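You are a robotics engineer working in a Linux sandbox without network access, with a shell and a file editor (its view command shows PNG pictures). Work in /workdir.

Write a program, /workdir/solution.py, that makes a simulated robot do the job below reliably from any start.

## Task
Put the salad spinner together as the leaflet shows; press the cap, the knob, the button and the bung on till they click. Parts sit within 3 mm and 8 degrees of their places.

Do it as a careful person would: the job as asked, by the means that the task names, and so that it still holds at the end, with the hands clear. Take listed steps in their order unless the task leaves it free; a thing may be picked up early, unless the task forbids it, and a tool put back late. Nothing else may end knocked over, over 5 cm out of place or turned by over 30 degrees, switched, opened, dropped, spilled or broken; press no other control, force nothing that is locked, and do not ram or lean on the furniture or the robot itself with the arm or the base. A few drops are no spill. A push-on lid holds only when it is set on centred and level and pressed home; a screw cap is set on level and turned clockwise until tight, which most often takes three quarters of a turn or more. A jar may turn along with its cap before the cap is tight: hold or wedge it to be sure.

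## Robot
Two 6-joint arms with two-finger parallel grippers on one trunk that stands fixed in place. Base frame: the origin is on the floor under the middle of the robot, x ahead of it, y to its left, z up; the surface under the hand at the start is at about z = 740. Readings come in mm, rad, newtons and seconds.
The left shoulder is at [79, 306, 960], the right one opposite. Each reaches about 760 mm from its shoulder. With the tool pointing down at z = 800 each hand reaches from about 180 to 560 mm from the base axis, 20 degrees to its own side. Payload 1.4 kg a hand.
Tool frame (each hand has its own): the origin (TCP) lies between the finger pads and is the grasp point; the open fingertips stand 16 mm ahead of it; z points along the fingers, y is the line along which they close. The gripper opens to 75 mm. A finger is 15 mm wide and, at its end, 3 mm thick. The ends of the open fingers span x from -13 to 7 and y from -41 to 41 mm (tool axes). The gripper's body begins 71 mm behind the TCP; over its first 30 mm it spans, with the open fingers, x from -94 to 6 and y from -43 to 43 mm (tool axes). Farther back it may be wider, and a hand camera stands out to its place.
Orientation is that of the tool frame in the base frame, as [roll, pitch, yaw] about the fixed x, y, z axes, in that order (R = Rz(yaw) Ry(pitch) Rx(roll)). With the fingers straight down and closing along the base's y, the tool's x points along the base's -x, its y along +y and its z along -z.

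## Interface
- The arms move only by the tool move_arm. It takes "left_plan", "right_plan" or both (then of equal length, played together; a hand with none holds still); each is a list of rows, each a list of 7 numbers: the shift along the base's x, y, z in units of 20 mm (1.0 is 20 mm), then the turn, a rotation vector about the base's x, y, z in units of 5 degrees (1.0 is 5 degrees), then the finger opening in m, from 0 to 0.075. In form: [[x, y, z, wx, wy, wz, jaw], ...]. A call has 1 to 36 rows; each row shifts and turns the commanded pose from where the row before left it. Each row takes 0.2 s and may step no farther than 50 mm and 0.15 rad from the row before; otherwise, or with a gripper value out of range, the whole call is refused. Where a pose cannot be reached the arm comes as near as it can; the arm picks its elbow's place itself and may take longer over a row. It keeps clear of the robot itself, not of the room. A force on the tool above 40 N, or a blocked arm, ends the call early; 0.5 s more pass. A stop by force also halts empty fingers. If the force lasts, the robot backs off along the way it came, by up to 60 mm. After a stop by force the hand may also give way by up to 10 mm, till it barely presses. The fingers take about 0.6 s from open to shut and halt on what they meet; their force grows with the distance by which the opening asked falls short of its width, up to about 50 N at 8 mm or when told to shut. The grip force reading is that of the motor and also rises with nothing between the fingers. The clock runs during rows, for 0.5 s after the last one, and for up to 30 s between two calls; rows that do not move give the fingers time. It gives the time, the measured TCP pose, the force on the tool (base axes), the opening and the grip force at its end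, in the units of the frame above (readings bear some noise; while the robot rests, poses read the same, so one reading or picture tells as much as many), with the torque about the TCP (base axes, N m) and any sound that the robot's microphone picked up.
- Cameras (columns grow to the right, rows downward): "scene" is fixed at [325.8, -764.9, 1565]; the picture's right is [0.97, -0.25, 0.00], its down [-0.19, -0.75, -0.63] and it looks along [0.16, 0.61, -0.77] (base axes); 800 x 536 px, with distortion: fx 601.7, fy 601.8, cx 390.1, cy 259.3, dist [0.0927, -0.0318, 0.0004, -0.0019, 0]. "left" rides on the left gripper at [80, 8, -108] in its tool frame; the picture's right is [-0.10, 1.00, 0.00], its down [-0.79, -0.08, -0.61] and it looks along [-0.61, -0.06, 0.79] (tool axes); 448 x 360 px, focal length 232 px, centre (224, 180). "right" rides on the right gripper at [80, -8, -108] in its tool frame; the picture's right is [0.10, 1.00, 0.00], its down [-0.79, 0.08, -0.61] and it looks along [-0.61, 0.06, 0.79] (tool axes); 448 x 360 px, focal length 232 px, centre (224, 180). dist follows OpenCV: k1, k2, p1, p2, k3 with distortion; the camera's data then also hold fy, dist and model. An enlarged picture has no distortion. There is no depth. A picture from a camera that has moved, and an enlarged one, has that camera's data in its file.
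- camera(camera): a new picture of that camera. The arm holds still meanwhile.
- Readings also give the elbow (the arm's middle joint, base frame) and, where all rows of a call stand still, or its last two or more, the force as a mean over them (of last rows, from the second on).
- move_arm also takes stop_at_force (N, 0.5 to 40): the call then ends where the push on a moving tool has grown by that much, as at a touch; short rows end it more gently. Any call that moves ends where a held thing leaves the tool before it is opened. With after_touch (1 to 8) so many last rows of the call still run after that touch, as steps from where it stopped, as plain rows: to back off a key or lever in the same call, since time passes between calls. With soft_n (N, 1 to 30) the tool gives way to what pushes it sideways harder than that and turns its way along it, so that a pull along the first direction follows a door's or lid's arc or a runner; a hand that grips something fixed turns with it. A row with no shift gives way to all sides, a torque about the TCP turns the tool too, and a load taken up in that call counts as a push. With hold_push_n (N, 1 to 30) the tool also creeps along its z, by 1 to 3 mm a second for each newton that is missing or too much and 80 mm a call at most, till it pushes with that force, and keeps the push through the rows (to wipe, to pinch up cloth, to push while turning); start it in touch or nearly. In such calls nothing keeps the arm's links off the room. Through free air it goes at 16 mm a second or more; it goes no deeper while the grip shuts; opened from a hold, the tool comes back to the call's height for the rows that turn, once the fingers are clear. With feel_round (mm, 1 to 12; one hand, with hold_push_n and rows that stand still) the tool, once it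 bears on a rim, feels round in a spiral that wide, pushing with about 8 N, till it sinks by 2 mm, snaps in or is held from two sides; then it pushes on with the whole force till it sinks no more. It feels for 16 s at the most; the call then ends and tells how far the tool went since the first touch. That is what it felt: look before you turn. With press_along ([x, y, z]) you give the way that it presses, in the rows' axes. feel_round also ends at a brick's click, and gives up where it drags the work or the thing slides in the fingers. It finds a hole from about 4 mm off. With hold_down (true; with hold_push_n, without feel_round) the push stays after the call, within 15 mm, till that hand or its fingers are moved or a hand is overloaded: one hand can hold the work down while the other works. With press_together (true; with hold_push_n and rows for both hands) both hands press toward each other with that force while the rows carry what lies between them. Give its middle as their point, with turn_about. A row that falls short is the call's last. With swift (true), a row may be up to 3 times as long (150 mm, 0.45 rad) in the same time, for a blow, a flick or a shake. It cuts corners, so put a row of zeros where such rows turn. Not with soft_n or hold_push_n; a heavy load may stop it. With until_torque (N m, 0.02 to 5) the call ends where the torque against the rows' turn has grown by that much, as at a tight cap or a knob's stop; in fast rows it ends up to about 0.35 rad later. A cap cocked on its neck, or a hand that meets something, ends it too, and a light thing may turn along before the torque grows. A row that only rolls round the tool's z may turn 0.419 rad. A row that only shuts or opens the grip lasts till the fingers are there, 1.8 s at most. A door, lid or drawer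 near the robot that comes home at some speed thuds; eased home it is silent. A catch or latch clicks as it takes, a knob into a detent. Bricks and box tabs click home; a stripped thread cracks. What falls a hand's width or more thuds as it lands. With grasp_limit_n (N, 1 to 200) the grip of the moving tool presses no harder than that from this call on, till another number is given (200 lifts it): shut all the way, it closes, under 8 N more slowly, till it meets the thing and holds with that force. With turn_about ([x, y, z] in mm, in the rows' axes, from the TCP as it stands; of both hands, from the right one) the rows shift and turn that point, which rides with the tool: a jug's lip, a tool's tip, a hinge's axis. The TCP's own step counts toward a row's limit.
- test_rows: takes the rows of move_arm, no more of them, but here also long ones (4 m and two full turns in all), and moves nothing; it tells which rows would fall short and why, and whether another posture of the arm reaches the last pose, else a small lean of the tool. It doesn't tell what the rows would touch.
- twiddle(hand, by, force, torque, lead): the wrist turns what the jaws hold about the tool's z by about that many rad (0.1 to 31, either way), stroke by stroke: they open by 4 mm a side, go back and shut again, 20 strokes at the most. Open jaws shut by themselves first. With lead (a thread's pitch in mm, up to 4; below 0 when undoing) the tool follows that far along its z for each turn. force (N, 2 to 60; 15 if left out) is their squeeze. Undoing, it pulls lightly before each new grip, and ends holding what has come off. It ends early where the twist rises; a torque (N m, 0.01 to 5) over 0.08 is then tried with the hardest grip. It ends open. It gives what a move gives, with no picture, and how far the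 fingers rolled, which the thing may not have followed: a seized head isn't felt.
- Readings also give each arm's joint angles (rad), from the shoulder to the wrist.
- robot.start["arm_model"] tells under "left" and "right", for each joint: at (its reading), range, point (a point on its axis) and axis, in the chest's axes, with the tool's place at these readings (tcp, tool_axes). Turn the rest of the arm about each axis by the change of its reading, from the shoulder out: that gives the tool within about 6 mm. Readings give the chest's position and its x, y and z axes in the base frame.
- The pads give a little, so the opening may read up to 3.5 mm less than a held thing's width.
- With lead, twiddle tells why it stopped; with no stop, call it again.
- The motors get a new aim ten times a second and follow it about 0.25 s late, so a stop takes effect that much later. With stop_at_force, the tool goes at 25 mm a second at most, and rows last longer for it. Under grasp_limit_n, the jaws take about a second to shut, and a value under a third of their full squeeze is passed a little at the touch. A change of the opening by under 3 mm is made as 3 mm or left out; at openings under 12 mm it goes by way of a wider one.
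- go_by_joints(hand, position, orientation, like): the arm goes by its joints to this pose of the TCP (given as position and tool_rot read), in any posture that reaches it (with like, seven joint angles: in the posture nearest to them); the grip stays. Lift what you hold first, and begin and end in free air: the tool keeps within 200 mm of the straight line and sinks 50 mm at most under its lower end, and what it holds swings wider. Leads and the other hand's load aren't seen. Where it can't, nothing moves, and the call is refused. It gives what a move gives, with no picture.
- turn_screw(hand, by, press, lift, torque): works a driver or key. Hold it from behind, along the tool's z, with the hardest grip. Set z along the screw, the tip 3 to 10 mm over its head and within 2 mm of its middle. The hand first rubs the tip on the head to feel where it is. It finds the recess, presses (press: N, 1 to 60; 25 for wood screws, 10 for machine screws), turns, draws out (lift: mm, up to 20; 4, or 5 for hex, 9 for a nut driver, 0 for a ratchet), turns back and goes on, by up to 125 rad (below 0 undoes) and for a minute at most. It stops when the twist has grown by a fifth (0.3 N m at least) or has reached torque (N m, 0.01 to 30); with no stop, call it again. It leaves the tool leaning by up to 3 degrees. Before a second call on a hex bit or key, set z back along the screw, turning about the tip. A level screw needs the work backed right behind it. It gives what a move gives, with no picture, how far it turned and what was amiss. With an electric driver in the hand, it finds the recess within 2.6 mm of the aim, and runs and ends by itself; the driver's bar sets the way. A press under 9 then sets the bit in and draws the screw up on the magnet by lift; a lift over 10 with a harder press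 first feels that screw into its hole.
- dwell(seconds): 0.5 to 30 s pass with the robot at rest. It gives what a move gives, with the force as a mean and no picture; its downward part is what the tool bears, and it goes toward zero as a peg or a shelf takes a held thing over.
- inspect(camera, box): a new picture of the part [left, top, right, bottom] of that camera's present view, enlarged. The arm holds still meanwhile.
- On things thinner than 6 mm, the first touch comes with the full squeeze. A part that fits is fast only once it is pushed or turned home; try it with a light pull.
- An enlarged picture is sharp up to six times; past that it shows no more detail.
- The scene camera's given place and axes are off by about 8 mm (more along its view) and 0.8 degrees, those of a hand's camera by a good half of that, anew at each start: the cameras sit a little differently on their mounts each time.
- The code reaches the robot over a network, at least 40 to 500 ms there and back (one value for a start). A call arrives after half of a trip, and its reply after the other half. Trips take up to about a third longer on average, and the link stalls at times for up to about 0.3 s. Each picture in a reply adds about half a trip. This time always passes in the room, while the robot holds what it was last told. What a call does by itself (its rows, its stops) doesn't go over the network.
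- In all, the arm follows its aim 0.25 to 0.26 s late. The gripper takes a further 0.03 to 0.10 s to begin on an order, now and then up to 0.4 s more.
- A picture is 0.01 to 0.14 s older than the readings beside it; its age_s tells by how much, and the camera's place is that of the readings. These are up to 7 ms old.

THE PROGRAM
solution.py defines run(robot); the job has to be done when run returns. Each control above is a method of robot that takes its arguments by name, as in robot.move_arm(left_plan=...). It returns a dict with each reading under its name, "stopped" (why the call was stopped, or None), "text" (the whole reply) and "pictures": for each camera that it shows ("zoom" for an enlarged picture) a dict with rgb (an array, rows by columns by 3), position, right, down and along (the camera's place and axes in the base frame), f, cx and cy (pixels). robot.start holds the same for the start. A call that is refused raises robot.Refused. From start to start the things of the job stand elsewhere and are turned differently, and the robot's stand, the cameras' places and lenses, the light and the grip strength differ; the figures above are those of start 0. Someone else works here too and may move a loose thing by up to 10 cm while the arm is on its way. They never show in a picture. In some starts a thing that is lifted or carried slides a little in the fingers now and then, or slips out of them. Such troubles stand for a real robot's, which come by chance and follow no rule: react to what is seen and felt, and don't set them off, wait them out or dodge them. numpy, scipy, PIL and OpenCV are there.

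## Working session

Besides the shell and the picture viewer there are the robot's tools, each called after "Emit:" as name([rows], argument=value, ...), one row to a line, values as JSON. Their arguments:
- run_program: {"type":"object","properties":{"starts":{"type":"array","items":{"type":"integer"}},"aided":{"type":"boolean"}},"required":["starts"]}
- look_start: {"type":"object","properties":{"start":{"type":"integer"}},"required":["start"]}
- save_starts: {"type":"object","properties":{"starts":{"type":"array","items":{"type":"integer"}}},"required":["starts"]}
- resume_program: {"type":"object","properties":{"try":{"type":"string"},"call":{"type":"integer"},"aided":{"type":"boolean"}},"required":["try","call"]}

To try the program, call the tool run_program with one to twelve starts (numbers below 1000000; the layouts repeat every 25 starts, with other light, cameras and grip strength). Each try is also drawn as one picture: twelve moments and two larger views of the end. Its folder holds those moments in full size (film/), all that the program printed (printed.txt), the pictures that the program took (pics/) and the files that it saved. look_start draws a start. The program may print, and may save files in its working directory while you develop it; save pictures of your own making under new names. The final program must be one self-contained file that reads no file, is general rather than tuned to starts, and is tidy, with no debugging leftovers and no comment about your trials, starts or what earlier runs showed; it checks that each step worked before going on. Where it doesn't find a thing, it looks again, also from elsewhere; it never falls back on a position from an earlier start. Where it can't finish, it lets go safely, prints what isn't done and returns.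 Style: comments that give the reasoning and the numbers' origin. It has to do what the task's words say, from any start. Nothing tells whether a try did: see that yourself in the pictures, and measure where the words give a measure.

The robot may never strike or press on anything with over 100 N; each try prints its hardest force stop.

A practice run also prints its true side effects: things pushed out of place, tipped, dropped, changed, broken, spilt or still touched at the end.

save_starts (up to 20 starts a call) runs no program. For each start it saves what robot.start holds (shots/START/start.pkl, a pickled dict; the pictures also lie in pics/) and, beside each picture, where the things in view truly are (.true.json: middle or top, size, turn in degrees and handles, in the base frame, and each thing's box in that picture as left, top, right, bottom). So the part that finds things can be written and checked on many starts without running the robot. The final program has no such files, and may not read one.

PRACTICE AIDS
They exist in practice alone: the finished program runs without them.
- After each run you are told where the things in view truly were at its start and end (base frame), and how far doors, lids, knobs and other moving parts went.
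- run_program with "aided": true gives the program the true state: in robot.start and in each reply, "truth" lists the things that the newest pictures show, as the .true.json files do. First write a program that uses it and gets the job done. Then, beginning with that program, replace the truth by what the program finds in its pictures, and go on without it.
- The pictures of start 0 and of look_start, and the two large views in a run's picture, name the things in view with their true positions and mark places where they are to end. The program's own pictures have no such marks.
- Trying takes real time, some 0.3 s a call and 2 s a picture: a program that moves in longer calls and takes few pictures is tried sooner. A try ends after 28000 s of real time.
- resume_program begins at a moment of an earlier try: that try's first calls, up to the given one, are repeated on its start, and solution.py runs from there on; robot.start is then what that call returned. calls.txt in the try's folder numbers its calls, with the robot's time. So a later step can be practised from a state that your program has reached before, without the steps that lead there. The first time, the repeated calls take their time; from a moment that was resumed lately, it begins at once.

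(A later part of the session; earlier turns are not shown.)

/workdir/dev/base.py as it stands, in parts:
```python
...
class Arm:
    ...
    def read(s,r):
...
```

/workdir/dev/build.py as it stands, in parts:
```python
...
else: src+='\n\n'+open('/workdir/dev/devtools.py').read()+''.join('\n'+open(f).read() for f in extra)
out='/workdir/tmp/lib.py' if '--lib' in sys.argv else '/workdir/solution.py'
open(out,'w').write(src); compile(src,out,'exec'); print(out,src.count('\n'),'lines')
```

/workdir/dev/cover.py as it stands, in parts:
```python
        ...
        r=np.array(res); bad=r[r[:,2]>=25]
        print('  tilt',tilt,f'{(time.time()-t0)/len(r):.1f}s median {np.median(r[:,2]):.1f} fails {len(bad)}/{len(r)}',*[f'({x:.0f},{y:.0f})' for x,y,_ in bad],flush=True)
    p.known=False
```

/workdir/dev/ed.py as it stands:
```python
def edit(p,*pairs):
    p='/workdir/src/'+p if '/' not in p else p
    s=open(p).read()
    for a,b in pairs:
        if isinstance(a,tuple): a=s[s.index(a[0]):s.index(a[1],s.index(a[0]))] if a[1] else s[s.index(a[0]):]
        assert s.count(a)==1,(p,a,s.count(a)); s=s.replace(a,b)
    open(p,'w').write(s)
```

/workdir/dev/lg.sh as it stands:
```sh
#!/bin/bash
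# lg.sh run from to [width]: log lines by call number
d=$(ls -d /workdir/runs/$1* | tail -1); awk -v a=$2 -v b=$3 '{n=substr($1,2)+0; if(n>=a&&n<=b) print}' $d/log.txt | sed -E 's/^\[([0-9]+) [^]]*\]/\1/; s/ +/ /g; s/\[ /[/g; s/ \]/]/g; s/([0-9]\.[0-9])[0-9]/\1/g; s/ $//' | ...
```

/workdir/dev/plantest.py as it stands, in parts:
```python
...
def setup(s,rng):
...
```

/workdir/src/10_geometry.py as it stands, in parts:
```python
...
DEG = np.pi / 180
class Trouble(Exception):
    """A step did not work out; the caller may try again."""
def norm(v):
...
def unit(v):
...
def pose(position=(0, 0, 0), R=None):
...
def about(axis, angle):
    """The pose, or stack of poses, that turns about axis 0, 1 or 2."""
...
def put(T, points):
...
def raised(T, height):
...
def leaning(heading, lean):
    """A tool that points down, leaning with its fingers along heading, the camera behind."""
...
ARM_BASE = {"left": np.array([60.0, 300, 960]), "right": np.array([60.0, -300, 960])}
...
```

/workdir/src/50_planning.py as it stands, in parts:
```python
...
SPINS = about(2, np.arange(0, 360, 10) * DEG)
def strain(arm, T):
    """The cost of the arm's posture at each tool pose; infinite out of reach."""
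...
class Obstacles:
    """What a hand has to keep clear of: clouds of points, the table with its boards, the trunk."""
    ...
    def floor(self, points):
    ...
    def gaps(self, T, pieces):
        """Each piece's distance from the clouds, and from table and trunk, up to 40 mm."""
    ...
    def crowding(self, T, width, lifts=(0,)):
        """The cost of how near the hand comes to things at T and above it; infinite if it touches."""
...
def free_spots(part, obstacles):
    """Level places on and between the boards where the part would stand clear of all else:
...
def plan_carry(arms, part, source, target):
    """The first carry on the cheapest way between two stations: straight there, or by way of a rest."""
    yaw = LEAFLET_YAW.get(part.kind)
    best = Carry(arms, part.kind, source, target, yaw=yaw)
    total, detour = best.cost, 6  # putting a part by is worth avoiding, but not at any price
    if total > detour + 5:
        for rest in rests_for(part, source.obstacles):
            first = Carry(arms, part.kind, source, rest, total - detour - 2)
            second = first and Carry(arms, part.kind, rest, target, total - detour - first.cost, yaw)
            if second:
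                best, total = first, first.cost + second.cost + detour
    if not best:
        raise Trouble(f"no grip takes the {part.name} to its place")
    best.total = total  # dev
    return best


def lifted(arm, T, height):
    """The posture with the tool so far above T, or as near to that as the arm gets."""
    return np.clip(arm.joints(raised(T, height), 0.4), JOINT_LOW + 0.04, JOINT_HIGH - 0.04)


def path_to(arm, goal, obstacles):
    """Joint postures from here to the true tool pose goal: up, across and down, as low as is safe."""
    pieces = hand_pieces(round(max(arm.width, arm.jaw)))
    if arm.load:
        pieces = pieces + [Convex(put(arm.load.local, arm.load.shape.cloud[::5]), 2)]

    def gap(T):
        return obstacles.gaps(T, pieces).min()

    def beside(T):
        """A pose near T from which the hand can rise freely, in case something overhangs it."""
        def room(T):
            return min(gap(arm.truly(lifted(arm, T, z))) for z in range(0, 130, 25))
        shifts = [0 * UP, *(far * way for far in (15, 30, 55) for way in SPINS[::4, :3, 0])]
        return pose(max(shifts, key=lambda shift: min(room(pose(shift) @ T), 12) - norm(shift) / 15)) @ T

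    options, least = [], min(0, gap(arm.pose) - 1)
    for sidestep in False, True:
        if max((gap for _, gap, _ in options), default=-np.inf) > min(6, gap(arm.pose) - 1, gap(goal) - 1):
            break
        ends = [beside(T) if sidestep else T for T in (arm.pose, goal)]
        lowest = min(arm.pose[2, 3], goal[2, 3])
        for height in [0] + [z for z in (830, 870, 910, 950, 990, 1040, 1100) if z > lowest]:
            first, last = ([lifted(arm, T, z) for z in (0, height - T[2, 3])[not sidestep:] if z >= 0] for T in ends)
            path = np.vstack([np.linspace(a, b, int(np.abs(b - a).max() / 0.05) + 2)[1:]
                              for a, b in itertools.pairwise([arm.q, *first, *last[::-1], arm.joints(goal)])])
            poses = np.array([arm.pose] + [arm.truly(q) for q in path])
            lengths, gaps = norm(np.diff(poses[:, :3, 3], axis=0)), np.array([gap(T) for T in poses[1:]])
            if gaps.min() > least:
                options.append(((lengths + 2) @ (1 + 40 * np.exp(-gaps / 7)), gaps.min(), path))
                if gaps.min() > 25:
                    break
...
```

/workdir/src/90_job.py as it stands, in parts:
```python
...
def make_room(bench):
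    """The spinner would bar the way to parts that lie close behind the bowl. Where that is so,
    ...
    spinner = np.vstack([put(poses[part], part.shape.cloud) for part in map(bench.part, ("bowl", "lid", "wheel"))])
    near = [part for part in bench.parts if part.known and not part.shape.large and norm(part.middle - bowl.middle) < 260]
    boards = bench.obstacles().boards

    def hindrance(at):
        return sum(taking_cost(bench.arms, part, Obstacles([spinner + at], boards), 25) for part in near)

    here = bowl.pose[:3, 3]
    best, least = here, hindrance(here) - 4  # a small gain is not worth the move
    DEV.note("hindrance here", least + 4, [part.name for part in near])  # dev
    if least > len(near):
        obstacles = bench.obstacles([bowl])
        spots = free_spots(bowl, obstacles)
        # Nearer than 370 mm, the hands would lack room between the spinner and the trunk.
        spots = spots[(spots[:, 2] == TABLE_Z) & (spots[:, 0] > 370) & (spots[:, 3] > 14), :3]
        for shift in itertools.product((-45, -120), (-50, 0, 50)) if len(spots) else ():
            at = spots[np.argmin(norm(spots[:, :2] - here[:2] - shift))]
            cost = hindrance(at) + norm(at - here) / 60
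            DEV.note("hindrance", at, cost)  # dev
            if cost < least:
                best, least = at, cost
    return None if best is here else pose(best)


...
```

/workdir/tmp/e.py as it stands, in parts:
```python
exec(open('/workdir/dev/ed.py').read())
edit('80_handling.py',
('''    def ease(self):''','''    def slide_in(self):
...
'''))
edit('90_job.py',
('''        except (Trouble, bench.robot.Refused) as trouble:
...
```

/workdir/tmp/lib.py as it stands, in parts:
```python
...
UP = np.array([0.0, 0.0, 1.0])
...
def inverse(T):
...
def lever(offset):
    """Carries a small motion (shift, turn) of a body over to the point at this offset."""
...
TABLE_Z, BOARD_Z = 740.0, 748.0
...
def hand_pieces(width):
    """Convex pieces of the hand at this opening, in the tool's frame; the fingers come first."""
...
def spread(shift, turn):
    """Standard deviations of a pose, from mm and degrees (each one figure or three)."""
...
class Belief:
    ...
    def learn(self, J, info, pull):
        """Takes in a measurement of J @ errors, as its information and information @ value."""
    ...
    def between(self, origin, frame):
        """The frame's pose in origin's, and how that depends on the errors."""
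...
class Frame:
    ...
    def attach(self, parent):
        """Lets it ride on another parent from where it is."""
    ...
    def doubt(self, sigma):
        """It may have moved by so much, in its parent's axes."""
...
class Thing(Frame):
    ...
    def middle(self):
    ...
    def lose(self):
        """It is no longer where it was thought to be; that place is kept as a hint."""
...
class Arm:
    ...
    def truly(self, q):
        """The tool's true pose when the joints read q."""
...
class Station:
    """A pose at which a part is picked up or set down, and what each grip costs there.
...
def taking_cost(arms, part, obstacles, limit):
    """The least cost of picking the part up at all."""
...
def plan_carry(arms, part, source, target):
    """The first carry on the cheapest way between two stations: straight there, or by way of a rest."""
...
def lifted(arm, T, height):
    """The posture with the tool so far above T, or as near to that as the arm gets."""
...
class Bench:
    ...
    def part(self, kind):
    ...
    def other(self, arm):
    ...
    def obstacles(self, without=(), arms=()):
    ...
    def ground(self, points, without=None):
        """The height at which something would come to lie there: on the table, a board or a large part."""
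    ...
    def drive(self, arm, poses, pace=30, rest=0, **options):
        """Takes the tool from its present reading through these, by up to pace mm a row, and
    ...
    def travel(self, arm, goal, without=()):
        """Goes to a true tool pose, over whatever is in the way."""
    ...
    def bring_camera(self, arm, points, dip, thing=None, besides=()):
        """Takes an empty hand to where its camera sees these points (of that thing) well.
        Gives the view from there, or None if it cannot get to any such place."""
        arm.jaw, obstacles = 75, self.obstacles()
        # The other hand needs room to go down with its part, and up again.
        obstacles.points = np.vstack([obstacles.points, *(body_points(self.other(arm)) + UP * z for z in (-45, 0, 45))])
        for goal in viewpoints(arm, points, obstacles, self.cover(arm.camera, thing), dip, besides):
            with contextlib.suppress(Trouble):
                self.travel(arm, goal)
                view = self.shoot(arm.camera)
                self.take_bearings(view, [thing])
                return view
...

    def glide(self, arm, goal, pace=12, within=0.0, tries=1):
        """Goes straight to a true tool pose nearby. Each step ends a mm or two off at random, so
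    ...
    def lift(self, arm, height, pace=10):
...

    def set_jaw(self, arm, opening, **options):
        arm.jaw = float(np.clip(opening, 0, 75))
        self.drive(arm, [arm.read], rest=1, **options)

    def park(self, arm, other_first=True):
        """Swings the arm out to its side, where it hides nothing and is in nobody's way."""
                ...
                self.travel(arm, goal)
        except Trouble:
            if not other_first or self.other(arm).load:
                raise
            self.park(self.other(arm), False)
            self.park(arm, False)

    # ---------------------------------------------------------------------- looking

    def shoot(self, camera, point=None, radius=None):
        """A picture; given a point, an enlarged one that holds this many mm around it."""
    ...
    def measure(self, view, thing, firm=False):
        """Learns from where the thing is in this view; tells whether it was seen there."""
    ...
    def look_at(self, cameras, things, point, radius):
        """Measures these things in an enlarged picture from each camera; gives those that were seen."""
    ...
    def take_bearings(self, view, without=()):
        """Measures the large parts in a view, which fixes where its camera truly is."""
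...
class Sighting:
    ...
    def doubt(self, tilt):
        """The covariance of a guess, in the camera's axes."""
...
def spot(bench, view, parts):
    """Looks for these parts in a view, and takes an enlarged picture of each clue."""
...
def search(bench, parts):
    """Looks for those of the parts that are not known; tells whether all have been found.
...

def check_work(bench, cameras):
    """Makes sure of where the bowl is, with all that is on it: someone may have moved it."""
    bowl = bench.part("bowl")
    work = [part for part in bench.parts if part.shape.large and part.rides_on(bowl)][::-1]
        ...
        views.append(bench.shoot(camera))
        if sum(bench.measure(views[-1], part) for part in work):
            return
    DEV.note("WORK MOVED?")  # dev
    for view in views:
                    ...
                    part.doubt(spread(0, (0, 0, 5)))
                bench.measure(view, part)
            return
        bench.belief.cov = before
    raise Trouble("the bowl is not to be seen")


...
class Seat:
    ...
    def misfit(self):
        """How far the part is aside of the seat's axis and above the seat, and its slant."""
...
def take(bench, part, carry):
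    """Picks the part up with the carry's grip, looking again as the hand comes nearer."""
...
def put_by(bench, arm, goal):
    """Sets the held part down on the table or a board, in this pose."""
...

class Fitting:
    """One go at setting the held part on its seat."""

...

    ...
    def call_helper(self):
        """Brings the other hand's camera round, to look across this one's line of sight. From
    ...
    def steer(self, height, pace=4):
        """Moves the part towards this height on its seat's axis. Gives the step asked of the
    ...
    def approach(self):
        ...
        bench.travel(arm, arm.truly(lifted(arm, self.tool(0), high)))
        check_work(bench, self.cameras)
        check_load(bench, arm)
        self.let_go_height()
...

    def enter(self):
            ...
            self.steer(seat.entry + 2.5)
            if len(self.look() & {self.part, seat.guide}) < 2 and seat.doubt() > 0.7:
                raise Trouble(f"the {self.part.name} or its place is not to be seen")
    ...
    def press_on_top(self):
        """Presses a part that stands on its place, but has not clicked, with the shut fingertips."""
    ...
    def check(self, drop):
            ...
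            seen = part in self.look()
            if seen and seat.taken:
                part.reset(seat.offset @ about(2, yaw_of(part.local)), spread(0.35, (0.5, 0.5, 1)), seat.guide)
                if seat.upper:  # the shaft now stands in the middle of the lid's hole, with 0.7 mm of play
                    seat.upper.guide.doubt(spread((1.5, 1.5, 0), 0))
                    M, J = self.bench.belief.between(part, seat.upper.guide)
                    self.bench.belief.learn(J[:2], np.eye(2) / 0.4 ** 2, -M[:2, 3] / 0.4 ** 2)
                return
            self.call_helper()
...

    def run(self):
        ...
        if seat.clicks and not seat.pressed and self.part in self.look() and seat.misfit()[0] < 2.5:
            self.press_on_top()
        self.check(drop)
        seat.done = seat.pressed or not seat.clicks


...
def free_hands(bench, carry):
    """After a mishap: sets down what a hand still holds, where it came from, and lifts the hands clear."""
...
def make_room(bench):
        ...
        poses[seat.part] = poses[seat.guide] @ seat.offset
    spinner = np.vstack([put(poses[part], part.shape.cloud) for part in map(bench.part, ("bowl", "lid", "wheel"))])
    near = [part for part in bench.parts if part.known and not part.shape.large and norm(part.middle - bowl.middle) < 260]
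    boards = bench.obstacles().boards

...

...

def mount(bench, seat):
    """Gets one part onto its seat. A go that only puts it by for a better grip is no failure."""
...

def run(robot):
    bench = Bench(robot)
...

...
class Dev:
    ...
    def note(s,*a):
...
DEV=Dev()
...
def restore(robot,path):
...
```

```bash
cd /workdir; cat > tmp/e1.py <<'E'
exec(open('/workdir/dev/ed.py').read())
edit('50_planning.py',
('''    if not best:
        raise Trouble(f"no grip takes the {part.name} to its place")
    best.total = total  # dev
    return best
''','''    best.total = total  # dev
    return best


def awkwardness(places, size, obstacles):
    """A rough cost of picking up a part of this size at each place: it may be far off, behind
    something tall, beside another part or on a board's edge."""
    tall, every = (cKDTree(obstacles.points[obstacles.points[:, 2] > z, :2]) for z in (TABLE_Z + 45, 0))
    costs = []
    for base in ARM_BASE.values():
        ways = (base - places)[:, :2]
        # The hand lies along the first 200 mm of the way back to the shoulder.
        room = tall.query(places[:, None, :2] + unit(ways)[:, None] * np.arange(0, 201, 50)[:, None])[0].min(1)
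        costs.append((np.maximum(np.abs(norm(ways) - 430) - 130, 0) + np.maximum(90 - room, 0)) / 10)
    levels = np.array([obstacles.floor(places + (size + 6) * way) for way in SPINS[::4, :3, 0]])
    return np.min(costs, 0) + np.maximum(size + 25 - every.query(places[:, :2])[0], 0) / 4 + np.ptp(levels, axis=0) / 4


def plan_shove(arms, part, obstacles):
    """How the shut fingers best shove a small part to where it is handier: (arm, tool's start, shift).
    Unlike a grip, that works with the hand rolled any way, its camera clear of the table and the spinner."""
    cloud, size, options = put(part.pose, part.shape.cloud), part.shape.size, []
    own, others, foot = Obstacles([cloud]), cKDTree(obstacles.points), cloud[:, 2].min()
    heading, lean, roll = np.array(list(itertools.product(range(-60, 61, 15), range(0, 61, 10), range(-110, 111, 22)))).T
    tips = np.vstack([piece.corners for piece in hand_pieces(0)[:4:2]])
    for arm in arms:
        bearing = np.arctan2(*(part.middle - ARM_BASE[arm.side])[1::-1])
        tools = leaning(bearing + heading * DEG, lean * DEG) @ about(2, roll * DEG)
        # The fingers' middle, 8 mm from their ends, passes through the part's; their ends are 3 mm above the ground.
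        tools[:, :3, 3] = part.middle - tools[:, :3, :3] @ [-3, 0, 8]
        tools[:, 2, 3] = foot + 3 - (tools[:, 2, :3] @ tips.T).min(1)
        for face in (1, 0, 0), (0, 1, 0.18), (0, -1, 0.18):  # the fingers' front edges and their two backs
            normals = tools[:, :3, :3] @ face
            ways = unit(normals * (1, 1, 0) + 1e-6)
            start = strain(arm, pose(-(size + 10) * ways) @ tools)
            for far in 35, 70:
                costs = (np.maximum(start, strain(arm, pose(far * ways) @ tools)) + 5 * normals[:, 2] ** 2
                         + awkwardness(part.middle + far * ways, size, obstacles))
                options += [(costs[i], arm, tools[i], ways[i], far)
                            for i in np.flatnonzero(np.isfinite(costs) & (np.abs(normals[:, 2] + 0.3) < 0.55))]
    best, least = None, np.inf
    for cost, arm, tool, way, far in sorted(options, key=lambda option: option[0]):
        if cost >= least:
            break
        track = cloud[::7] + np.linspace(0.3, 1, 5)[:, None, None] * far * way
        # It cannot be shoved up onto a board, nor into another thing, nor towards the table's front edge.
        if (obstacles.floor(np.vstack(track)).max() > foot + 3 or others.query(track)[0].min() < 4
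                or track[..., 0].min() < min(cloud[:, 0].min(), 330)):
            continue
        start = pose(-8 * way) @ tool
        while min(own.gaps(raised(start, z), hand_pieces(0)).min() for z in (0, 10, 25)) < 4:
            start = pose(-3 * way) @ start
        shift = (tool[:3, 3] - start[:3, 3]) + (far - 0.7 * size) * way
        stops = [pose(share * shift) @ start for share in (0, 0.5, 1)]
        cost += max(strain(arm, T) / 2 + obstacles.crowding(T, 0, (0, 15, 30)) for T in stops)
        if cost < least:
            best, least = (arm, start, shift), cost
    if not best:
        raise Trouble(f"the {part.name} is out of the hands' reach")
    DEV.note("SHOVE", part.name, part.middle, best[0].side, best[2], best[1][:3, 2], best[1][:3, 0], least)  # dev
    return best
'''),
('''    pieces = hand_pieces(round(max(arm.width, arm.jaw)))
''','''    pieces = hand_pieces(round(arm.width if arm.load else arm.jaw))
'''))
E
python3 tmp/e1.py; sed -n 1,94p src/10_geometry.py
```

```text
import contextlib
import functools
import itertools
import re

import cv2
import numpy as np
from scipy.spatial import ConvexHull, cKDTree
from scipy.spatial.transform import Rotation

# ======================================================================================
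# Poses (4 x 4 matrices; mm and rad) and the arms' kinematics
# ======================================================================================

UP = np.array([0.0, 0.0, 1.0])
DEG = np.pi / 180


class Trouble(Exception):
    """A step did not work out; the caller may try again."""


def norm(v):
    return np.linalg.norm(v, axis=-1)


def unit(v):
    v = np.asarray(v, float)
    return v / (norm(v)[..., None] + 1e-12)


def wrap(angle):
    return (angle + np.pi) % (2 * np.pi) - np.pi


def skew(v):
    return np.array([[0, -v[2], v[1]], [v[2], 0, -v[0]], [-v[1], v[0], 0]])


def rotation(vector):
    return cv2.Rodrigues(np.array(vector, float))[0]


def rotation_vector(R):
    return Rotation.from_matrix(R).as_rotvec()


def pose(position=(0, 0, 0), R=None):
    T = np.eye(4)
    T[:3, 3] = position
    if R is not None:
        T[:3, :3] = R
    return T


def about(axis, angle):
    """The pose, or stack of poses, that turns about axis 0, 1 or 2."""
    T = np.tile(np.eye(4), np.shape(angle) + (1, 1))
    i, j = (axis + 1) % 3, (axis + 2) % 3
    T[..., i, i] = T[..., j, j] = np.cos(angle)
    T[..., j, i] = np.sin(angle)
    T[..., i, j] = -np.sin(angle)
    return T


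def inverse(T):
    return np.linalg.inv(T)


def put(T, points):
    return np.asarray(points, float) @ T[:3, :3].T + T[:3, 3]


def raised(T, height):
    return pose(UP * height) @ T


def nudged(T, step):
    """T shifted by step[:3] and turned about its own origin by step[3:]."""
    return pose(T[:3, 3] + step[:3], rotation(step[3:]) @ T[:3, :3])


def step_to(goal, T):
    """The step that nudges T into goal."""
    return np.r_[goal[:3, 3] - T[:3, 3], rotation_vector(goal[:3, :3] @ T[:3, :3].T)]


def lever(offset):
    """Carries a small motion (shift, turn) of a body over to the point at this offset."""
    A = np.eye(6)
    A[:3, 3:] = -skew(offset)
    return A
```

```bash
cd /workdir; cat > tmp/e2.py <<'E'
exec(open('/workdir/dev/ed.py').read())
edit('10_geometry.py',('''    T = np.eye(4)
    T[:3, 3] = position
    if R is not None:
        T[:3, :3] = R
''','''    T = np.zeros(np.shape(position)[:-1] + (4, 4)) + np.eye(4)
    T[..., :3, 3] = position
    if R is not None:
        T[..., :3, :3] = R
'''))
edit('60_bench.py',('''        self.drive(arm, [arm.read], rest=1, **options)
''','''        with contextlib.suppress(Trouble):  # the fingers move even where the arm strains to hold its pose
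            self.drive(arm, [arm.read], rest=1)
'''),('def set_jaw(self, arm, opening, **options):','def set_jaw(self, arm, opening):'))
edit('75_searching.py',
('''def check_work(bench, cameras):
    """Makes sure of where the bowl is, with all that is on it: someone may have moved it."""
''','''def examine(bench, part):
    """Finds a small part afresh from nearby: from afar, the way it lies is easily mistaken."""
    points = put(part.pose, part.shape.cloud[::7])
    for arm in sorted(bench.arms, key=lambda arm: norm(part.middle - ARM_BASE[arm.side])):
        bench.park(bench.other(arm))
        if view := bench.bring_camera(arm, points, 55 * DEG, part):
            part.lose()
            spot(bench, view, [part])
            if part.known:
                bench.look_at([bench.scene], [part], part.middle, part.shape.size + 14)
                return


def check_work(bench, cameras):
    """Makes sure of where the bowl is, with all that is on it: someone may have moved it.
    Tells whether it has been seen."""
'''),
('''        if sum(bench.measure(views[-1], part) for part in work):
            return
''','''        if sum(bench.measure(views[-1], part) for part in work):
            return True
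'''),
('''                bench.measure(view, part)
            return
        bench.belief.cov = before
    raise Trouble("the bowl is not to be seen")
''','''                bench.measure(view, part)
            return True
        bench.belief.cov = before
    return False
'''))
edit('80_handling.py',
('''class Fitting:
''','''def shove(bench, part):
    """Shoves a small part that no grip gets at to a handier place."""
    arm, start, shift = plan_shove(bench.arms, part, bench.obstacles([part]))
    bench.park(bench.other(arm))
    arm.jaw, before = 0, part.middle
    bench.travel(arm, arm.truly(lifted(arm, start, 30)))
    bench.take_bearings(bench.shoot(arm.camera))
    if not bench.look_at([arm.camera, bench.scene], [part], part.middle, part.shape.size + 14):
        part.lose()
        raise Trouble(f"the {part.name} is not where it was")
    start = pose(part.middle - before) @ start
    bench.glide(arm, raised(start, 6))
    bench.glide(arm, start, 4, within=1.2, tries=4)
    part.local = pose(0.7 * shift) @ part.local
    part.lose()
    for share in 1 / 3, 2 / 3, 1:  # slowly, so that it does not roll off, and minding the height
        bench.glide(arm, pose(share * shift) @ start, 5)
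    bench.glide(arm, raised(pose(shift - 4 * unit(shift)) @ start, 3), 5)
    bench.lift(arm, 35)
    bench.set_jaw(arm, 60)


def centre_shaft(bench):
    """Once the lid is on, the plate's shaft stands in the middle of its hole, with 0.7 mm of play."""
    plate = bench.part("plate")
    plate.doubt(spread((1.5, 1.5, 0), 0))
    M, J = bench.belief.between(bench.part("lid"), plate)
    J = (lever(M[:3, :3] @ (17 * UP)) @ J)[:2]
    bench.belief.learn(J, np.eye(2) / 0.35 ** 2, -put(M, 17 * UP)[:2] / 0.35 ** 2)


class Fitting:
'''),
('''        check_work(bench, self.cameras)
''','''        if not check_work(bench, self.cameras):
            self.call_helper()  # a large part hides the bowl from above
            if not check_work(bench, self.cameras[2:]):
                raise Trouble("the bowl is not to be seen")
        if seat.guide.kind == "plate":
            centre_shaft(bench)
'''),
('and seat.doubt() > 0.7:','and seat.doubt() > 1.2:'),
('''                if seat.upper:  # the shaft now stands in the middle of the lid's hole, with 0.7 mm of play
                    seat.upper.guide.doubt(spread((1.5, 1.5, 0), 0))
                    M, J = self.bench.belief.between(part, seat.upper.guide)
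                    self.bench.belief.learn(J[:2], np.eye(2) / 0.4 ** 2, -M[:2, 3] / 0.4 ** 2)
''',''),
('''            if seen and seat.taken:
''','''            if seen and seat.taken or seat.pressed:  # what has clicked is home, even if it is hidden
'''),
('''        except Trouble:
            self.seat = seat
            if arm.load and self.height < seat.rise and seat.misfit()[0] < 15:
                self.steer(seat.rise)
            if arm.load or seat.misfit()[0] > 6:
                raise
''','''        except Trouble:
            self.seat = seat
            if not self.clicked:  # a pull on a part that has clicked would lift the lid
                if arm.load and self.height < seat.rise and seat.misfit()[0] < 15:
                    self.steer(seat.rise)
                if arm.load or seat.misfit()[0] > 6:
                    raise
        seat.pressed |= seat.clicks and self.clicked
'''),
('''            self.press_on_top()
''','''            with contextlib.suppress(Trouble):
                self.press_on_top()
'''))
edit('90_job.py',
('''    spinner = np.vstack([put(poses[part], part.shape.cloud) for part in map(bench.part, ("bowl", "lid", "wheel"))])
''','''    spinner = np.vstack([put(poses[part], part.shape.cloud) for part in map(bench.part, ("bowl", "lid", "wheel"))])
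    spinner *= 1.2, 1.2, 1  # some 18 mm more all round, since the parts have only been seen from afar
'''),
(('def mount(bench, seat):','def run(robot):'),'''def plan_for(bench, seat, failed):
    """The next carry on the part's way to its seat, and the station at that seat."""
    part = seat.part
    aside, height, _ = seat.misfit()
    # A part that hangs on its guide has to be drawn straight off it.
    obstacles, on_guide = bench.obstacles([part]), aside < 8 and height > -5
    source = Station(part.pose, obstacles, max(25, seat.rise - height + 3) if on_guide else 25, failed=failed)
    target = Station(seat.pose, obstacles, seat.rise, seat.drops)
    return plan_carry(bench.arms, part, source, target), target


def mount(bench, seat):
    """Gets one part onto its seat. A go that only shoves it or puts it by for a better grip is no failure."""
    part, failures, failed, examined = seat.part, 0, [], False
    for _ in range(16):
        carry = None
        try:
            if not search(bench, [part]):
                failures += 2
                raise Trouble(f"the {part.name} is nowhere to be seen")
            carry, target = plan_for(bench, seat, failed)
            if not carry:
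                if not examined:
                    examine(bench, part)
                elif part.shape.large:
                    raise Trouble(f"no grip takes the {part.name} to its place")
                else:
                    shove(bench, part)
                examined = True
                continue
            DEV.planned(part, carry, target)  # dev
            take(bench, part, carry)
            if carry.target is not target:
                put_by(bench, carry.arm, carry.target.pose @ carry.leave @ inverse(carry.take))
                continue
            Fitting(bench, seat, carry).run()
            return
        except (Trouble, bench.robot.Refused, np.linalg.LinAlgError) as trouble:
            print(f"Fitting the {part.name}: {trouble}.")
            DEV.note("TROUBLE", trouble)  # dev
            free_hands(bench, carry)
            failures, failed, examined = failures + 1, failed + [carry] * bool(carry), False
            if failures > 6:
                break
    raise Trouble(f"the {part.name} could not be fitted")


'''))
E
python3 tmp/e2.py; python3 dev/build.py --lib >/dev/null; cat > tmp/t91.py <<'E'
exec(open('/workdir/tmp/lib.py').read())
DEV.quiet=True
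b,_=restore(object(),'027_start91/ck/*_knob.pkl')
part=b.part('knob')
for at,yaw in ((715,34),0),((715,34),90),((650,40),0),((625,20),60),((720,200),45),((690,-200),45):
    part.local=pose((*at,751))@about(2,yaw*DEG)@about(1,83*DEG)@pose(-part.shape.middle)
    ob=b.obstacles([part]); part.local=raised(part.local,ob.floor(part.middle[None])[0]-put(part.local,part.shape.cloud)[:,2].min())
    t0=time.time(); tc=taking_cost(b.arms,part,ob,25); t1=time.time()
    try:
        arm,start,shift=plan_shove(b.arms,part,ob)
        print(at,yaw,f'take {tc:.1f} {t1-t0:.0f}s shove {time.time()-t1:.0f}s',arm.side,start[:3,3],shift,'z',start[:3,2],'x',start[:3,0])
    except Trouble as e: print(at,yaw,tc,e,time.time()-t1)
E
python3 tmp/t91.py
```

```text
(715, 34) 0 25 the knob is out of the hands' reach 1.4853272438049316
(715, 34) 90 25 the knob is out of the hands' reach 1.6612777709960938
(650, 40) 0 25 the knob is out of the hands' reach 12.216506242752075
(625, 20) 60 25 the knob is out of the hands' reach 16.129491806030273
(720, 200) 45 take 25.0 1s shove 1s left [720.05 170.46 757.92] [-15.    84.77   0.  ] z [ 0.7  -0.31 -0.64] x [-0.15  0.82 -0.55]
(690, -200) 45 take 4.1 0s shove 0s right [ 674.21 -175.3   757.  ] [ 31.78 -76.77   0.  ] z [ 0.59  0.26 -0.77] x [ 0.38 -0.92 -0.02]
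```

```bash
cd /workdir; cat > tmp/t91b.py <<'E'
src=open('/workdir/tmp/lib.py').read()
src=src.replace('''    best, least = None, np.inf
''','''    best, least = None, np.inf
    global OPT; OPT=sorted(options, key=lambda option: option[0])
''')
exec(src)
DEV.quiet=True
b,_=restore(object(),'027_start91/ck/*_knob.pkl')
part=b.part('knob')
print([x.pose[:3,3] for x in b.boards])
for at,yaw in ((715,34),0),((650,40),0),((690,-200),45):
    part.local=pose((*at,751))@about(2,yaw*DEG)@about(1,83*DEG)@pose(-part.shape.middle)
    ob=b.obstacles([part]); part.local=raised(part.local,ob.floor(part.middle[None])[0]-put(part.local,part.shape.cloud)[:,2].min())
    try: plan_shove(b.arms,part,ob)
    except Trouble as e: pass
    print(at,len(OPT),awkwardness(part.middle[None],part.shape.size,ob))
    for c,arm,T,w,far in OPT[:300:30]:
        print(f'  {c:.1f}',arm.side,T[:3,3].round(),'z',T[:3,2],'x',T[:3,0],'way',w[:2],far,'gaps',ob.gaps(T,hand_pieces(0)).min(0).round())
E
python3 tmp/t91b.py
```

```text
[array([506.6 , 316.9 , 747.98]), array([ 505.38, -239.71,  747.98])]
(715, 34) 73 [23.66]
  17.7 left [708.  39. 756.] z [ 0.69 -0.52 -0.5 ] x [-0.4   0.3  -0.87] way [-0.47 -0.88] 70 gaps [  3.  17.   3.  17.  11. -20.  -0. -23.]
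  22.4 left [708.  34. 755.] z [ 0.71 -0.29 -0.64] x [-0.4  -0.92 -0.03] way [-0.4  -0.92] 35 gaps [  3.  17.   5.  23.  15. -28.  -8. -13.]
  24.4 left [707.  35. 756.] z [ 0.8  -0.33 -0.5 ] x [-0.59 -0.51 -0.62] way [-0.76 -0.65] 35 gaps [  3.  14.   5.  18.  15. -29.  -9. -14.]
(650, 40) 626 [18.63]
  13.0 right [642.  37. 757.] z [ 0.75  0.43 -0.5 ] x [-0.59  0.09 -0.8 ] way [-0.17  0.99] 70 gaps [  4.  -4.   3.   4. -18. -30.  -8. -23.]
  15.3 left [642.  40. 758.] z [ 0.76  0.08 -0.64] x [-0.63  0.31 -0.71] way [0.28 0.96] 70 gaps [  4.  -3.   3.  -4. -18. -47. -10. -11.]
  16.3 left [642.  43. 756.] z [ 0.79 -0.35 -0.5 ] x [-0.46  0.2  -0.87] way [-0.26 -0.97] 70 gaps [  3.   2.   3.  -9. -18. -43. -10. -23.]
  17.1 left [642.  40. 758.] z [ 0.76 -0.12 -0.64] x [-0.65 -0.28 -0.71] way [0.04 1.  ] 35 gaps [  3.  -2.   4.  -3. -18. -42. -10. -16.]
  17.5 left [643.  41. 759.] z [ 0.64 -0.1  -0.77] x [-0.76  0.12 -0.64] way [0.27 0.96] 35 gaps [  3.   2.   3.  -1. -18. -21. -10.  -1.]
  18.2 left [646.  46. 757.] z [ 0.6  -0.48 -0.64] x [ 0.37  0.88 -0.31] way [0.39 0.92] 35 gaps [  5.  -6.   3. -11. -18. -46. -10.  27.]
  18.7 right [645.  40. 756.] z [ 0.56  0.32 -0.77] x [-0.24  0.94  0.22] way [-0.25  0.97] 35 gaps [  5.   9.   3.   0. -16. -32.  -9.  -6.]
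  19.1 left [642.  42. 755.] z [ 0.86  0.09 -0.5 ] x [-0.3   0.89 -0.35] way [-0.32  0.95] 35 gaps [  5.  -5.   3.  -8. -18. -55.  -5. -15.]
  19.7 left [648.  44. 757.] z [ 0.46 -0.2  -0.87] x [0.65 0.74 0.17] way [0.66 0.75] 35 gaps [  4.  -6.   3. -11. -18. -48.  -1.  40.]
  20.1 left [645.  46. 758.] z [ 0.45 -0.62 -0.64] x [-0.38  0.52 -0.77] way [0.88 0.48] 35 gaps [  3.  21.   3.   5. -17. -14.   6.  -5.]
(690, -200) 451 [9.79]
  3.9 right [ 682. -201.  758.] z [ 0.76  0.12 -0.64] x [-0.63 -0.1  -0.77] way [-0.99 -0.16] 70 gaps [ 3. 13.  3. 13. 40. 40. 18. -5.]
  5.3 right [ 686. -194.  757.] z [ 0.62 -0.45 -0.64] x [ 0.33  0.89 -0.31] way [-0.99 -0.11] 70 gaps [ 5. 23.  3. 17. 20. 13. 40. 27.]
  7.8 right [ 682. -201.  755.] z [ 0.79  0.35 -0.5 ] x [-0.56  0.75 -0.35] way [-0.6  0.8] 70 gaps [ 5. 11.  3.  5.  3. 34. 22.  4.]
  8.9 right [ 683. -202.  757.] z [ 0.76 -0.08 -0.64] x [-0.36 -0.88 -0.31] way [-0.37 -0.93] 35 gaps [ 3.  9.  5. 15. 20. 23. 40. 27.]
  9.3 right [ 682. -200.  753.] z [ 0.79  0.35 -0.5 ] x [-0.42  0.91 -0.03] way [-0.42  0.91] 35 gaps [ 5. 11.  3.  4.  0. 26. 40. 34.]
  9.6 right [ 683. -203.  758.] z [ 0.76  0.12 -0.64] x [-0.35 -0.76 -0.55] way [-0.42 -0.91] 35 gaps [ 3. 10.  4. 14. 26. 40. 28.  7.]
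  9.9 right [ 683. -200.  757.] z [ 0.7   0.31 -0.64] x [-0.61  0.73 -0.31] way [-0.4  -0.91] 70 gaps [ 5. 15.  3.  9. 20. 40. 40. 27.]
  10.2 right [ 683. -200.  759.] z [ 0.63  0.1  -0.77] x [-0.76  0.26 -0.6 ] way [-0.03 -1.  ] 35 gaps [ 4. 17.  3. 15. 40. 40. 40. 22.]
  10.4 right [ 682. -202.  757.] z [ 0.86  0.14 -0.5 ] x [-0.4  -0.44 -0.8 ] way [-0.67 -0.74] 35 gaps [  3.   7.   4.  10.  22.  40.  -7. -31.]
  10.7 right [ 685. -205.  757.] z [ 0.7   0.31 -0.64] x [ 0.13 -0.94 -0.31] way [ 0.14 -0.99] 35 gaps [ 3.  9.  5. 23. 20. 40. 40. 27.]
```

```bash
cd /workdir; cat > dev/cover2.py <<'E'
import sys
exec(open('/workdir/tmp/lib.py').read()); DEV.quiet=True
b,_=restore(object(),'027_start91/ck/*_knob.pkl'); rng=np.random.default_rng(int(sys.argv[3]))
for k in('knob','plunger','button','bung'): b.part(k).known=False
bowl=b.part('bowl'); bowl.local[0,3]=float(sys.argv[2]); kind=sys.argv[4]; tilt=float(sys.argv[5])
p=b.part(kind); p.attach(None); ob=b.obstacles([p])
def lay(xy,yaw):
    T=about(2,yaw)@about(1,tilt*DEG); pts=put(T,p.shape.cloud); d=xy-put(T,p.shape.middle)[:2]; pts[:,:2]+=d
    p.local=pose((*d,(ob.floor(pts)-pts[:,2]).max()))@T
n=0; t0=time.time(); res={}
while n<int(sys.argv[1]):
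    xy=rng.uniform((470,-120),(740,220)); yaw=rng.uniform(0,6.3)
    if norm(xy-bowl.middle[:2])<108: continue
    n+=1; trail=[xy.round()]; out='FAIL'
    for k in range(5):
        lay(xy,yaw)
        if taking_cost(b.arms,p,ob,25)<25: out=f'ok{k}'; break
        try: arm,start,shift=plan_shove(b.arms,p,ob)
        except Trouble: out='NOSHOVE'; break
        gone=(start[:3,3]+shift-p.middle)@unit(shift)+0.7*p.shape.size
        xy=xy+gone*unit(shift)[:2]; yaw=np.arctan2(shift[1],shift[0])+np.pi/2+rng.normal(0,.5); trail.append(xy.round())
    res[out]=res.get(out,0)+1
    if out!='ok0': print(out,*[f'({x:.0f},{y:.0f})' for x,y in trail],flush=True)
print(res,time.time()-t0)
E
(python3 dev/cover2.py 50 385 0 knob 83 > tmp/c1.txt &  python3 dev/cover2.py 50 385 1 plunger 0 > tmp/c2.txt; wait); cat tmp/c1.txt tmp/c2.txt
```

```text
ok1 (701,-109) (711,-145)
ok1 (612,-15) (574,-77)
NOSHOVE (722,2)
ok2 (683,-39) (697,-75) (674,-43)
NOSHOVE (724,4)
ok3 (728,50) (701,-18) (692,-55) (668,-24)
ok4 (731,-115) (720,-78) (707,-43) (693,-7) (675,-41)
ok1 (542,63) (528,137)
ok3 (710,-43) (695,-8) (678,-42) (653,-11)
NOSHOVE (729,6) (746,41) (762,77) (775,114)
ok1 (692,21) (645,-35)
ok1 (573,26) (554,-44)
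{'ok0': 38, 'ok1': 5, 'NOSHOVE': 3, 'ok2': 1, 'ok3': 2, 'ok4': 1} 86.54015922546387
ok1 (726,-14) (696,53)
ok1 (696,-24) (678,-58)
{'ok0': 48, 'ok1': 2} 19.578798532485962
```

```bash
cd /workdir; cat > tmp/e3.py <<'E'
exec(open('/workdir/dev/ed.py').read())
edit('50_planning.py',
('''                costs = (np.maximum(start, strain(arm, pose(far * ways) @ tools)) + 5 * normals[:, 2] ** 2
                         + awkwardness(part.middle + far * ways, size, obstacles))
                options += [(costs[i], arm, tools[i], ways[i], far)
                            for i in np.flatnonzero(np.isfinite(costs) & (np.abs(normals[:, 2] + 0.3) < 0.55))]
''','''                worse = awkwardness(part.middle + far * ways, size, obstacles) - present
                costs = np.maximum(start, strain(arm, pose(far * ways) @ tools)) + 5 * normals[:, 2] ** 2 + worse
                options += [(costs[i], arm, tools[i], ways[i], far) for i in
                            np.flatnonzero(np.isfinite(costs) & (worse < 1) & (np.abs(normals[:, 2] + 0.3) < 0.55))]
'''),
('''    tips = np.vstack([piece.corners for piece in hand_pieces(0)[:4:2]])
''','''    tips = np.vstack([piece.corners for piece in hand_pieces(0)[:4:2]])
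    present = awkwardness(part.middle[None], size, obstacles)
'''))
edit('90_job.py',
('''    spinner *= 1.2, 1.2, 1  # some 18 mm more all round, since the parts have only been seen from afar
''','''    spinner *= 1.1, 1.1, 1  # some 10 mm more all round, since the parts have only been seen from afar
'''),
('''        return sum(taking_cost(bench.arms, part, Obstacles([spinner + at], boards), 25) for part in near)
''','''        obstacles = Obstacles([spinner + at], boards)
        return sum(taking_cost(bench.arms, part, obstacles, 25)
                   + awkwardness(part.middle[None], part.shape.size, obstacles)[0] for part in near)
'''),
('''    if least > len(near):
        obstacles = bench.obstacles([bowl])
        spots = free_spots(bowl, obstacles)
        # Nearer than 370 mm, the hands would lack room between the spinner and the trunk.
        spots = spots[(spots[:, 2] == TABLE_Z) & (spots[:, 0] > 370) & (spots[:, 3] > 14), :3]
        for shift in itertools.product((-45, -120), (-50, 0, 50)) if len(spots) else ():
            at = spots[np.argmin(norm(spots[:, :2] - here[:2] - shift))]
            cost = hindrance(at) + norm(at - here) / 60
            DEV.note("hindrance", at, cost)  # dev
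            if cost < least:
                best, least = at, cost
''','''    spots = free_spots(bowl, bench.obstacles([bowl]))
    # Nearer than 370 mm, the hands would lack room between the spinner and the trunk.
    spots = spots[(spots[:, 2] == TABLE_Z) & (spots[:, 0] > 370) & (spots[:, 3] > 14), :3]
    for wanted in itertools.product((375, 415), here[1] + np.array([-45, 0, 45])) if len(spots) else ():
        at = spots[np.argmin(norm(spots[:, :2] - wanted))]
        cost = hindrance(at)
        DEV.note("hindrance", at, cost)  # dev
        if cost < least:
            best, least = at, cost
'''),
('hindrance(here) - 4  #','hindrance(here) - 3  #'),('least + 4, [part','least + 3, [part'))
E
python3 tmp/e3.py; python3 dev/build.py --lib >/dev/null; sed -n 1,30p dev/plantest.py | cut -c1-220; cat > dev/roomtest.py <<'E'
import sys
exec(open('/workdir/dev/plantest.py').read().split('move=int')[0])
notes=[]; DEV.note=lambda *a: notes.append(a)
for s in map(int,sys.argv[1:]):
    b=setup(s,np.random.default_rng(s)); t0=time.time(); notes.clear()
    g=make_room(b); f=lambda k: '({:.0f},{:.0f})'.format(*b.part(k).middle[:2])
    print(s,f'{time.time()-t0:.0f}s bowl',f('bowl'),'knob',f('knob'),'plunger',f('plunger'),f'here {notes[0][1]:.0f}',*[f'{n[2]:.0f}' for n in notes[1:]],'->',None if g is None else g[:2,3].round(),flush=True)
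E
(python3 dev/roomtest.py $(seq 0 12) > tmp/c1.txt &  python3 dev/roomtest.py $(seq 13 24) > tmp/c2.txt; wait); cat tmp/c1.txt tmp/c2.txt
```

```text
import sys,glob
exec(open('/workdir/tmp/lib.py').read()); DEV.quiet=True
STEPS=[("basket","bowl",(0,0,7),108,(0,4,8)),("plate","basket",(0,0,72.7),35,(0,)),("lid","bowl",(0,0,92),65,(0,)),("sun","lid",(0,0,11),60,(0,15,30))]+[("planet","lid",(*p,11),28,(0,4,8)) for p in PLANET_PINS]+[
("wheel","lid",(0,0,11),60,(0,4)),("collar","wheel",(0,0,33),28,(0,4)),("cap","collar",(0,0,9),20,(0,)),("knob","wheel",(33,0,25),26,(0,)),("plunger","lid",(-73,0,-4),40,(18,)),("button","lid",(-73,0,12),25,(0,)),("bung"
class R: pass
def setup(s,rng):
    r=R(); r.start=pickle.load(open(f'/workdir/shots/{s}/start.pkl','rb')); b=Bench(r); tr=[]
    for k in(s,s+25):
        for f in glob.glob(f'/workdir/shots/{k}/pics/*.true.json'): tr+=json.load(open(f))['things']
    seed_from_truth(b,tr)
    for t in tr:
        if t.get('tilt',0)>60 and t['name'] in TRUE:
            p=b.part(TRUE[t['name']]); c=np.array(t['centre'],float); c[2]=max(c[2],751.5); p.local=pose(c)@about(2,rng.uniform(0,6.3))@about(1,np.pi/2)@pose(-p.shape.middle)
    if not b.boards[1].known:
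        B=b.boards[0].local; b.boards[1].local=pose((0,556*np.sign(b.part('bowl').pose[1,3]-B[1,3]),0))@B; b.boards[1].known=True
    return b
def lean_of(T): return np.degrees(np.arctan2(-T[2,0],-T[2,2]))
move=int(sys.argv[1])
for s in map(int,sys.argv[2:]):
    b=setup(s,np.random.default_rng(s)); t0=time.time(); out=[]; done=[]
    bowl=b.part('bowl')
    if move:
        sp=free_spots(bowl,b.obstacles([bowl])); sp=sp[sp[:,2]==740]
        if len(sp):
            x,y,z,room=sp[np.argmin(norm(sp[:,:2]-(380,0))-2*np.minimum(sp[:,3],25))]; out.append(f'bowl {bowl.pose[:2,3]}->{x:.0f},{y:.0f} room{room:.0f};'); bowl.local=pose((x,y,z))
    for kind,par,off,rise,drops in STEPS:
        p=next((p for p in b.parts if p.kind==kind and p not in done)); done.append(p)
        seat=b.part(par).pose@pose(off)
        if not p.known: out.append(kind+'?'); p.local=seat; p.known=True; continue
        txt=kind
0 22s bowl (508,-60) knob (656,55) plunger (667,-26) here 78 67 48 46 67 48 46 -> [416. -23.]
1 33s bowl (508,40) knob (638,160) plunger (623,69) here 96 55 42 38 55 42 38 -> [416.  77.]
2 44s bowl (408,-10) knob (530,51) plunger (484,135) here 34 42 28 29 43 40 66 -> [376.  -3.]
3 36s bowl (543,30) knob (579,174) plunger (682,92) here 58 77 54 46 77 54 46 -> [416.  77.]
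4 27s bowl (489,-68) knob (529,27) plunger (480,79) here 76 41 28 30 46 37 65 -> [382. -65.]
5 23s bowl (508,40) knob (641,70) plunger (582,196) here 63 42 29 29 42 29 29 -> [416.  47.]
6 44s bowl (458,-10) knob (632,69) plunger (543,107) here 53 50 30 30 50 32 33 -> [380.  27.]
7 25s bowl (520,39) knob (653,80) plunger (572,156) here 82 66 47 43 66 47 43 -> [430.  77.]
8 27s bowl (458,-10) knob (583,66) plunger (633,71) here 66 43 27 29 50 31 34 -> [380.  -3.]
9 21s bowl (528,45) knob (654,179) plunger (592,190) here 37 44 35 35 44 35 35 -> None
10 26s bowl (508,-60) knob (604,77) plunger (555,57) here 46 60 30 27 60 30 27 -> [416. -23.]
11 31s bowl (508,-110) knob (666,-55) plunger (645,-80) here 111 114 87 76 114 87 76 -> [416. -73.]
12 15s bowl (528,-111) knob (607,55) plunger (514,21) here 25 31 19 16 29 20 18 -> [380. -73.]
13 28s bowl (508,20) knob (649,122) plunger (649,65) here 58 51 44 45 51 44 45 -> [416.  17.]
14 28s bowl (529,50) knob (669,190) plunger (602,175) here 57 44 39 56 44 39 56 -> [416.  47.]
15 3s bowl (508,140) knob (608,284) plunger (661,199) here 35 -> None
16 35s bowl (508,40) knob (657,120) plunger (672,202) here 59 75 54 50 75 54 50 -> [416.  77.]
17 3s bowl (508,140) knob (689,209) plunger (577,260) here 80 -> None
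18 34s bowl (469,-62) knob (591,88) plunger (527,89) here 28 60 31 22 57 29 24 -> [380. -23.]
19 24s bowl (458,-10) knob (617,86) plunger (596,12) here 43 42 28 29 49 32 31 -> [380.  -3.]
20 23s bowl (510,42) knob (632,118) plunger (630,84) here 102 51 40 41 51 40 41 -> [409.  46.]
21 31s bowl (510,33) knob (592,177) plunger (638,80) here 76 64 47 44 64 47 44 -> [416.  77.]
22 37s bowl (408,-10) knob (465,110) plunger (560,55) here 44 56 38 42 58 45 46 -> [376.  -3.]
23 24s bowl (522,240) knob (555,391) plunger (655,361) here 50 67 51 49 67 51 49 -> None
24 24s bowl (508,-60) knob (664,-22) plunger (661,36) here 63 61 55 37 61 55 37 -> [416. -23.]
```

View /workdir/runs/027_start98/film.png

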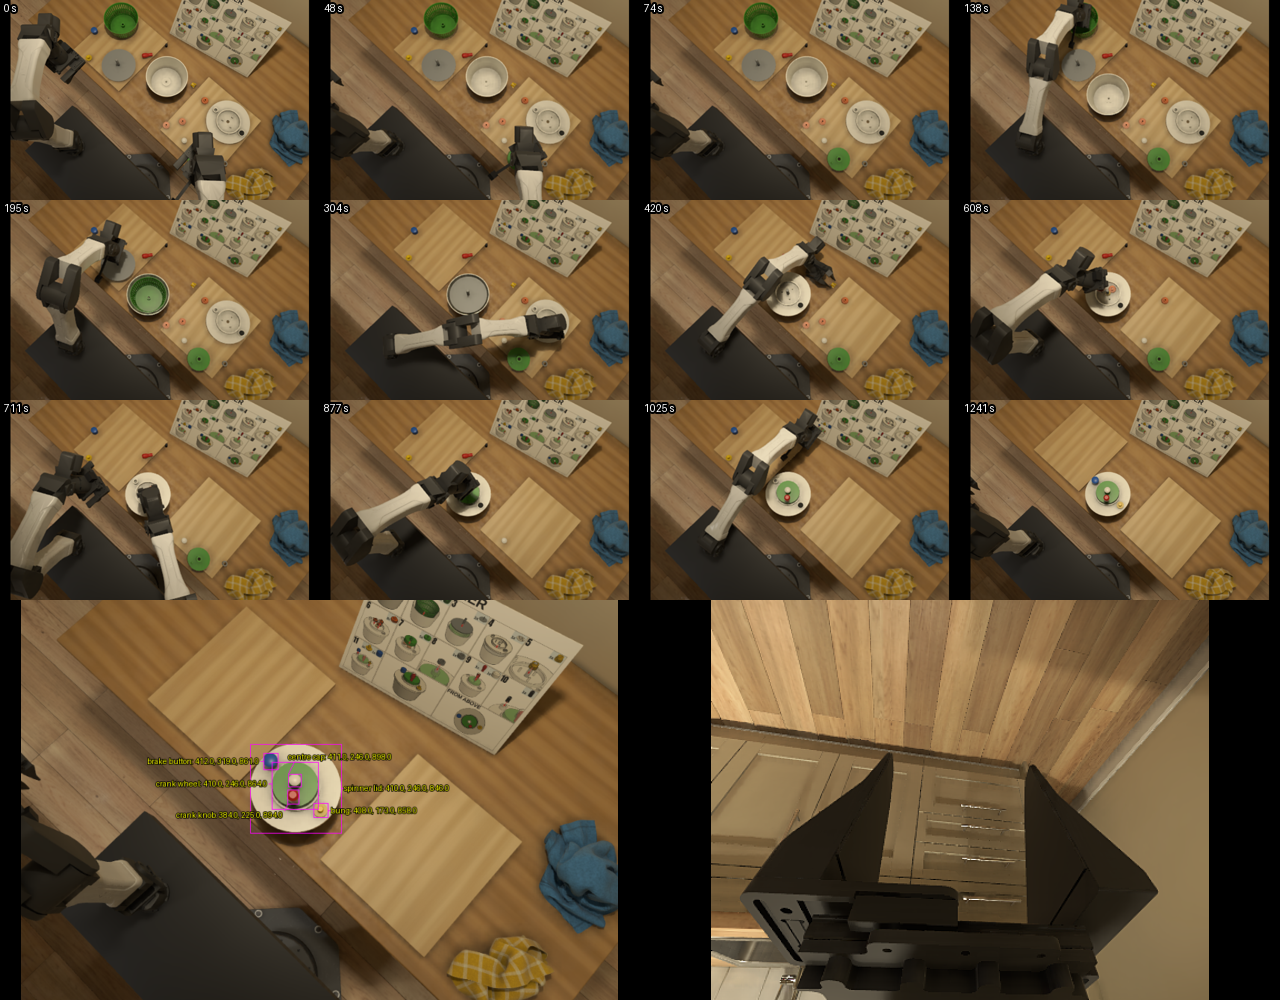

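```bash
cd /workdir; dev/lg.sh 027_start98 0 9999 200 | grep -E "hindr|FOUND" | cut -c1-120; ls start0 start0/pics; grep -h "truth" runs/027_start98/log.txt | head -2
```

```text
55 FOUND bowl[520. 233. 790.]t0 basket[587. 573. 787.]t0 plate[430. 451. 785.]t0 lid[565. -90. 761.]t0 sun[592. 131. 752
55 hindrance here 27.70587184034472 ['sun', 'planet', 'planet', 'planet', 'knob', 'plunger']
55 hindrance [469.1 193.6 740.] 28.88535493370165
55 hindrance [469.1 238.6 740.] 8.50718567819497
55 hindrance [469.1 283.6 740.] 7.62429878552913
55 hindrance [409.1 193.6 740.] 7.387747210871595
55 hindrance [409.1 238.6 740.] 5.78497983535529
55 hindrance [409.1 283.6 740.] 6.136202580631025
start0:
pics

start0/pics:
000_left.json
000_left.png
000_right.json
000_right.png
000_scene.json
000_scene.png
[121 180s r222] truth [([410.0, 244.0, 791.0], 0, [752.0, 830.0])] [([410.0, 244.0, 790.0], 0, [740.0, 840.0])]
[181 250s r324] truth [([410.0, 243.0, 862.0], 0, [825.0, 899.0])] [([410.0, 244.0, 790.0], 0, [740.0, 840.0])]
```

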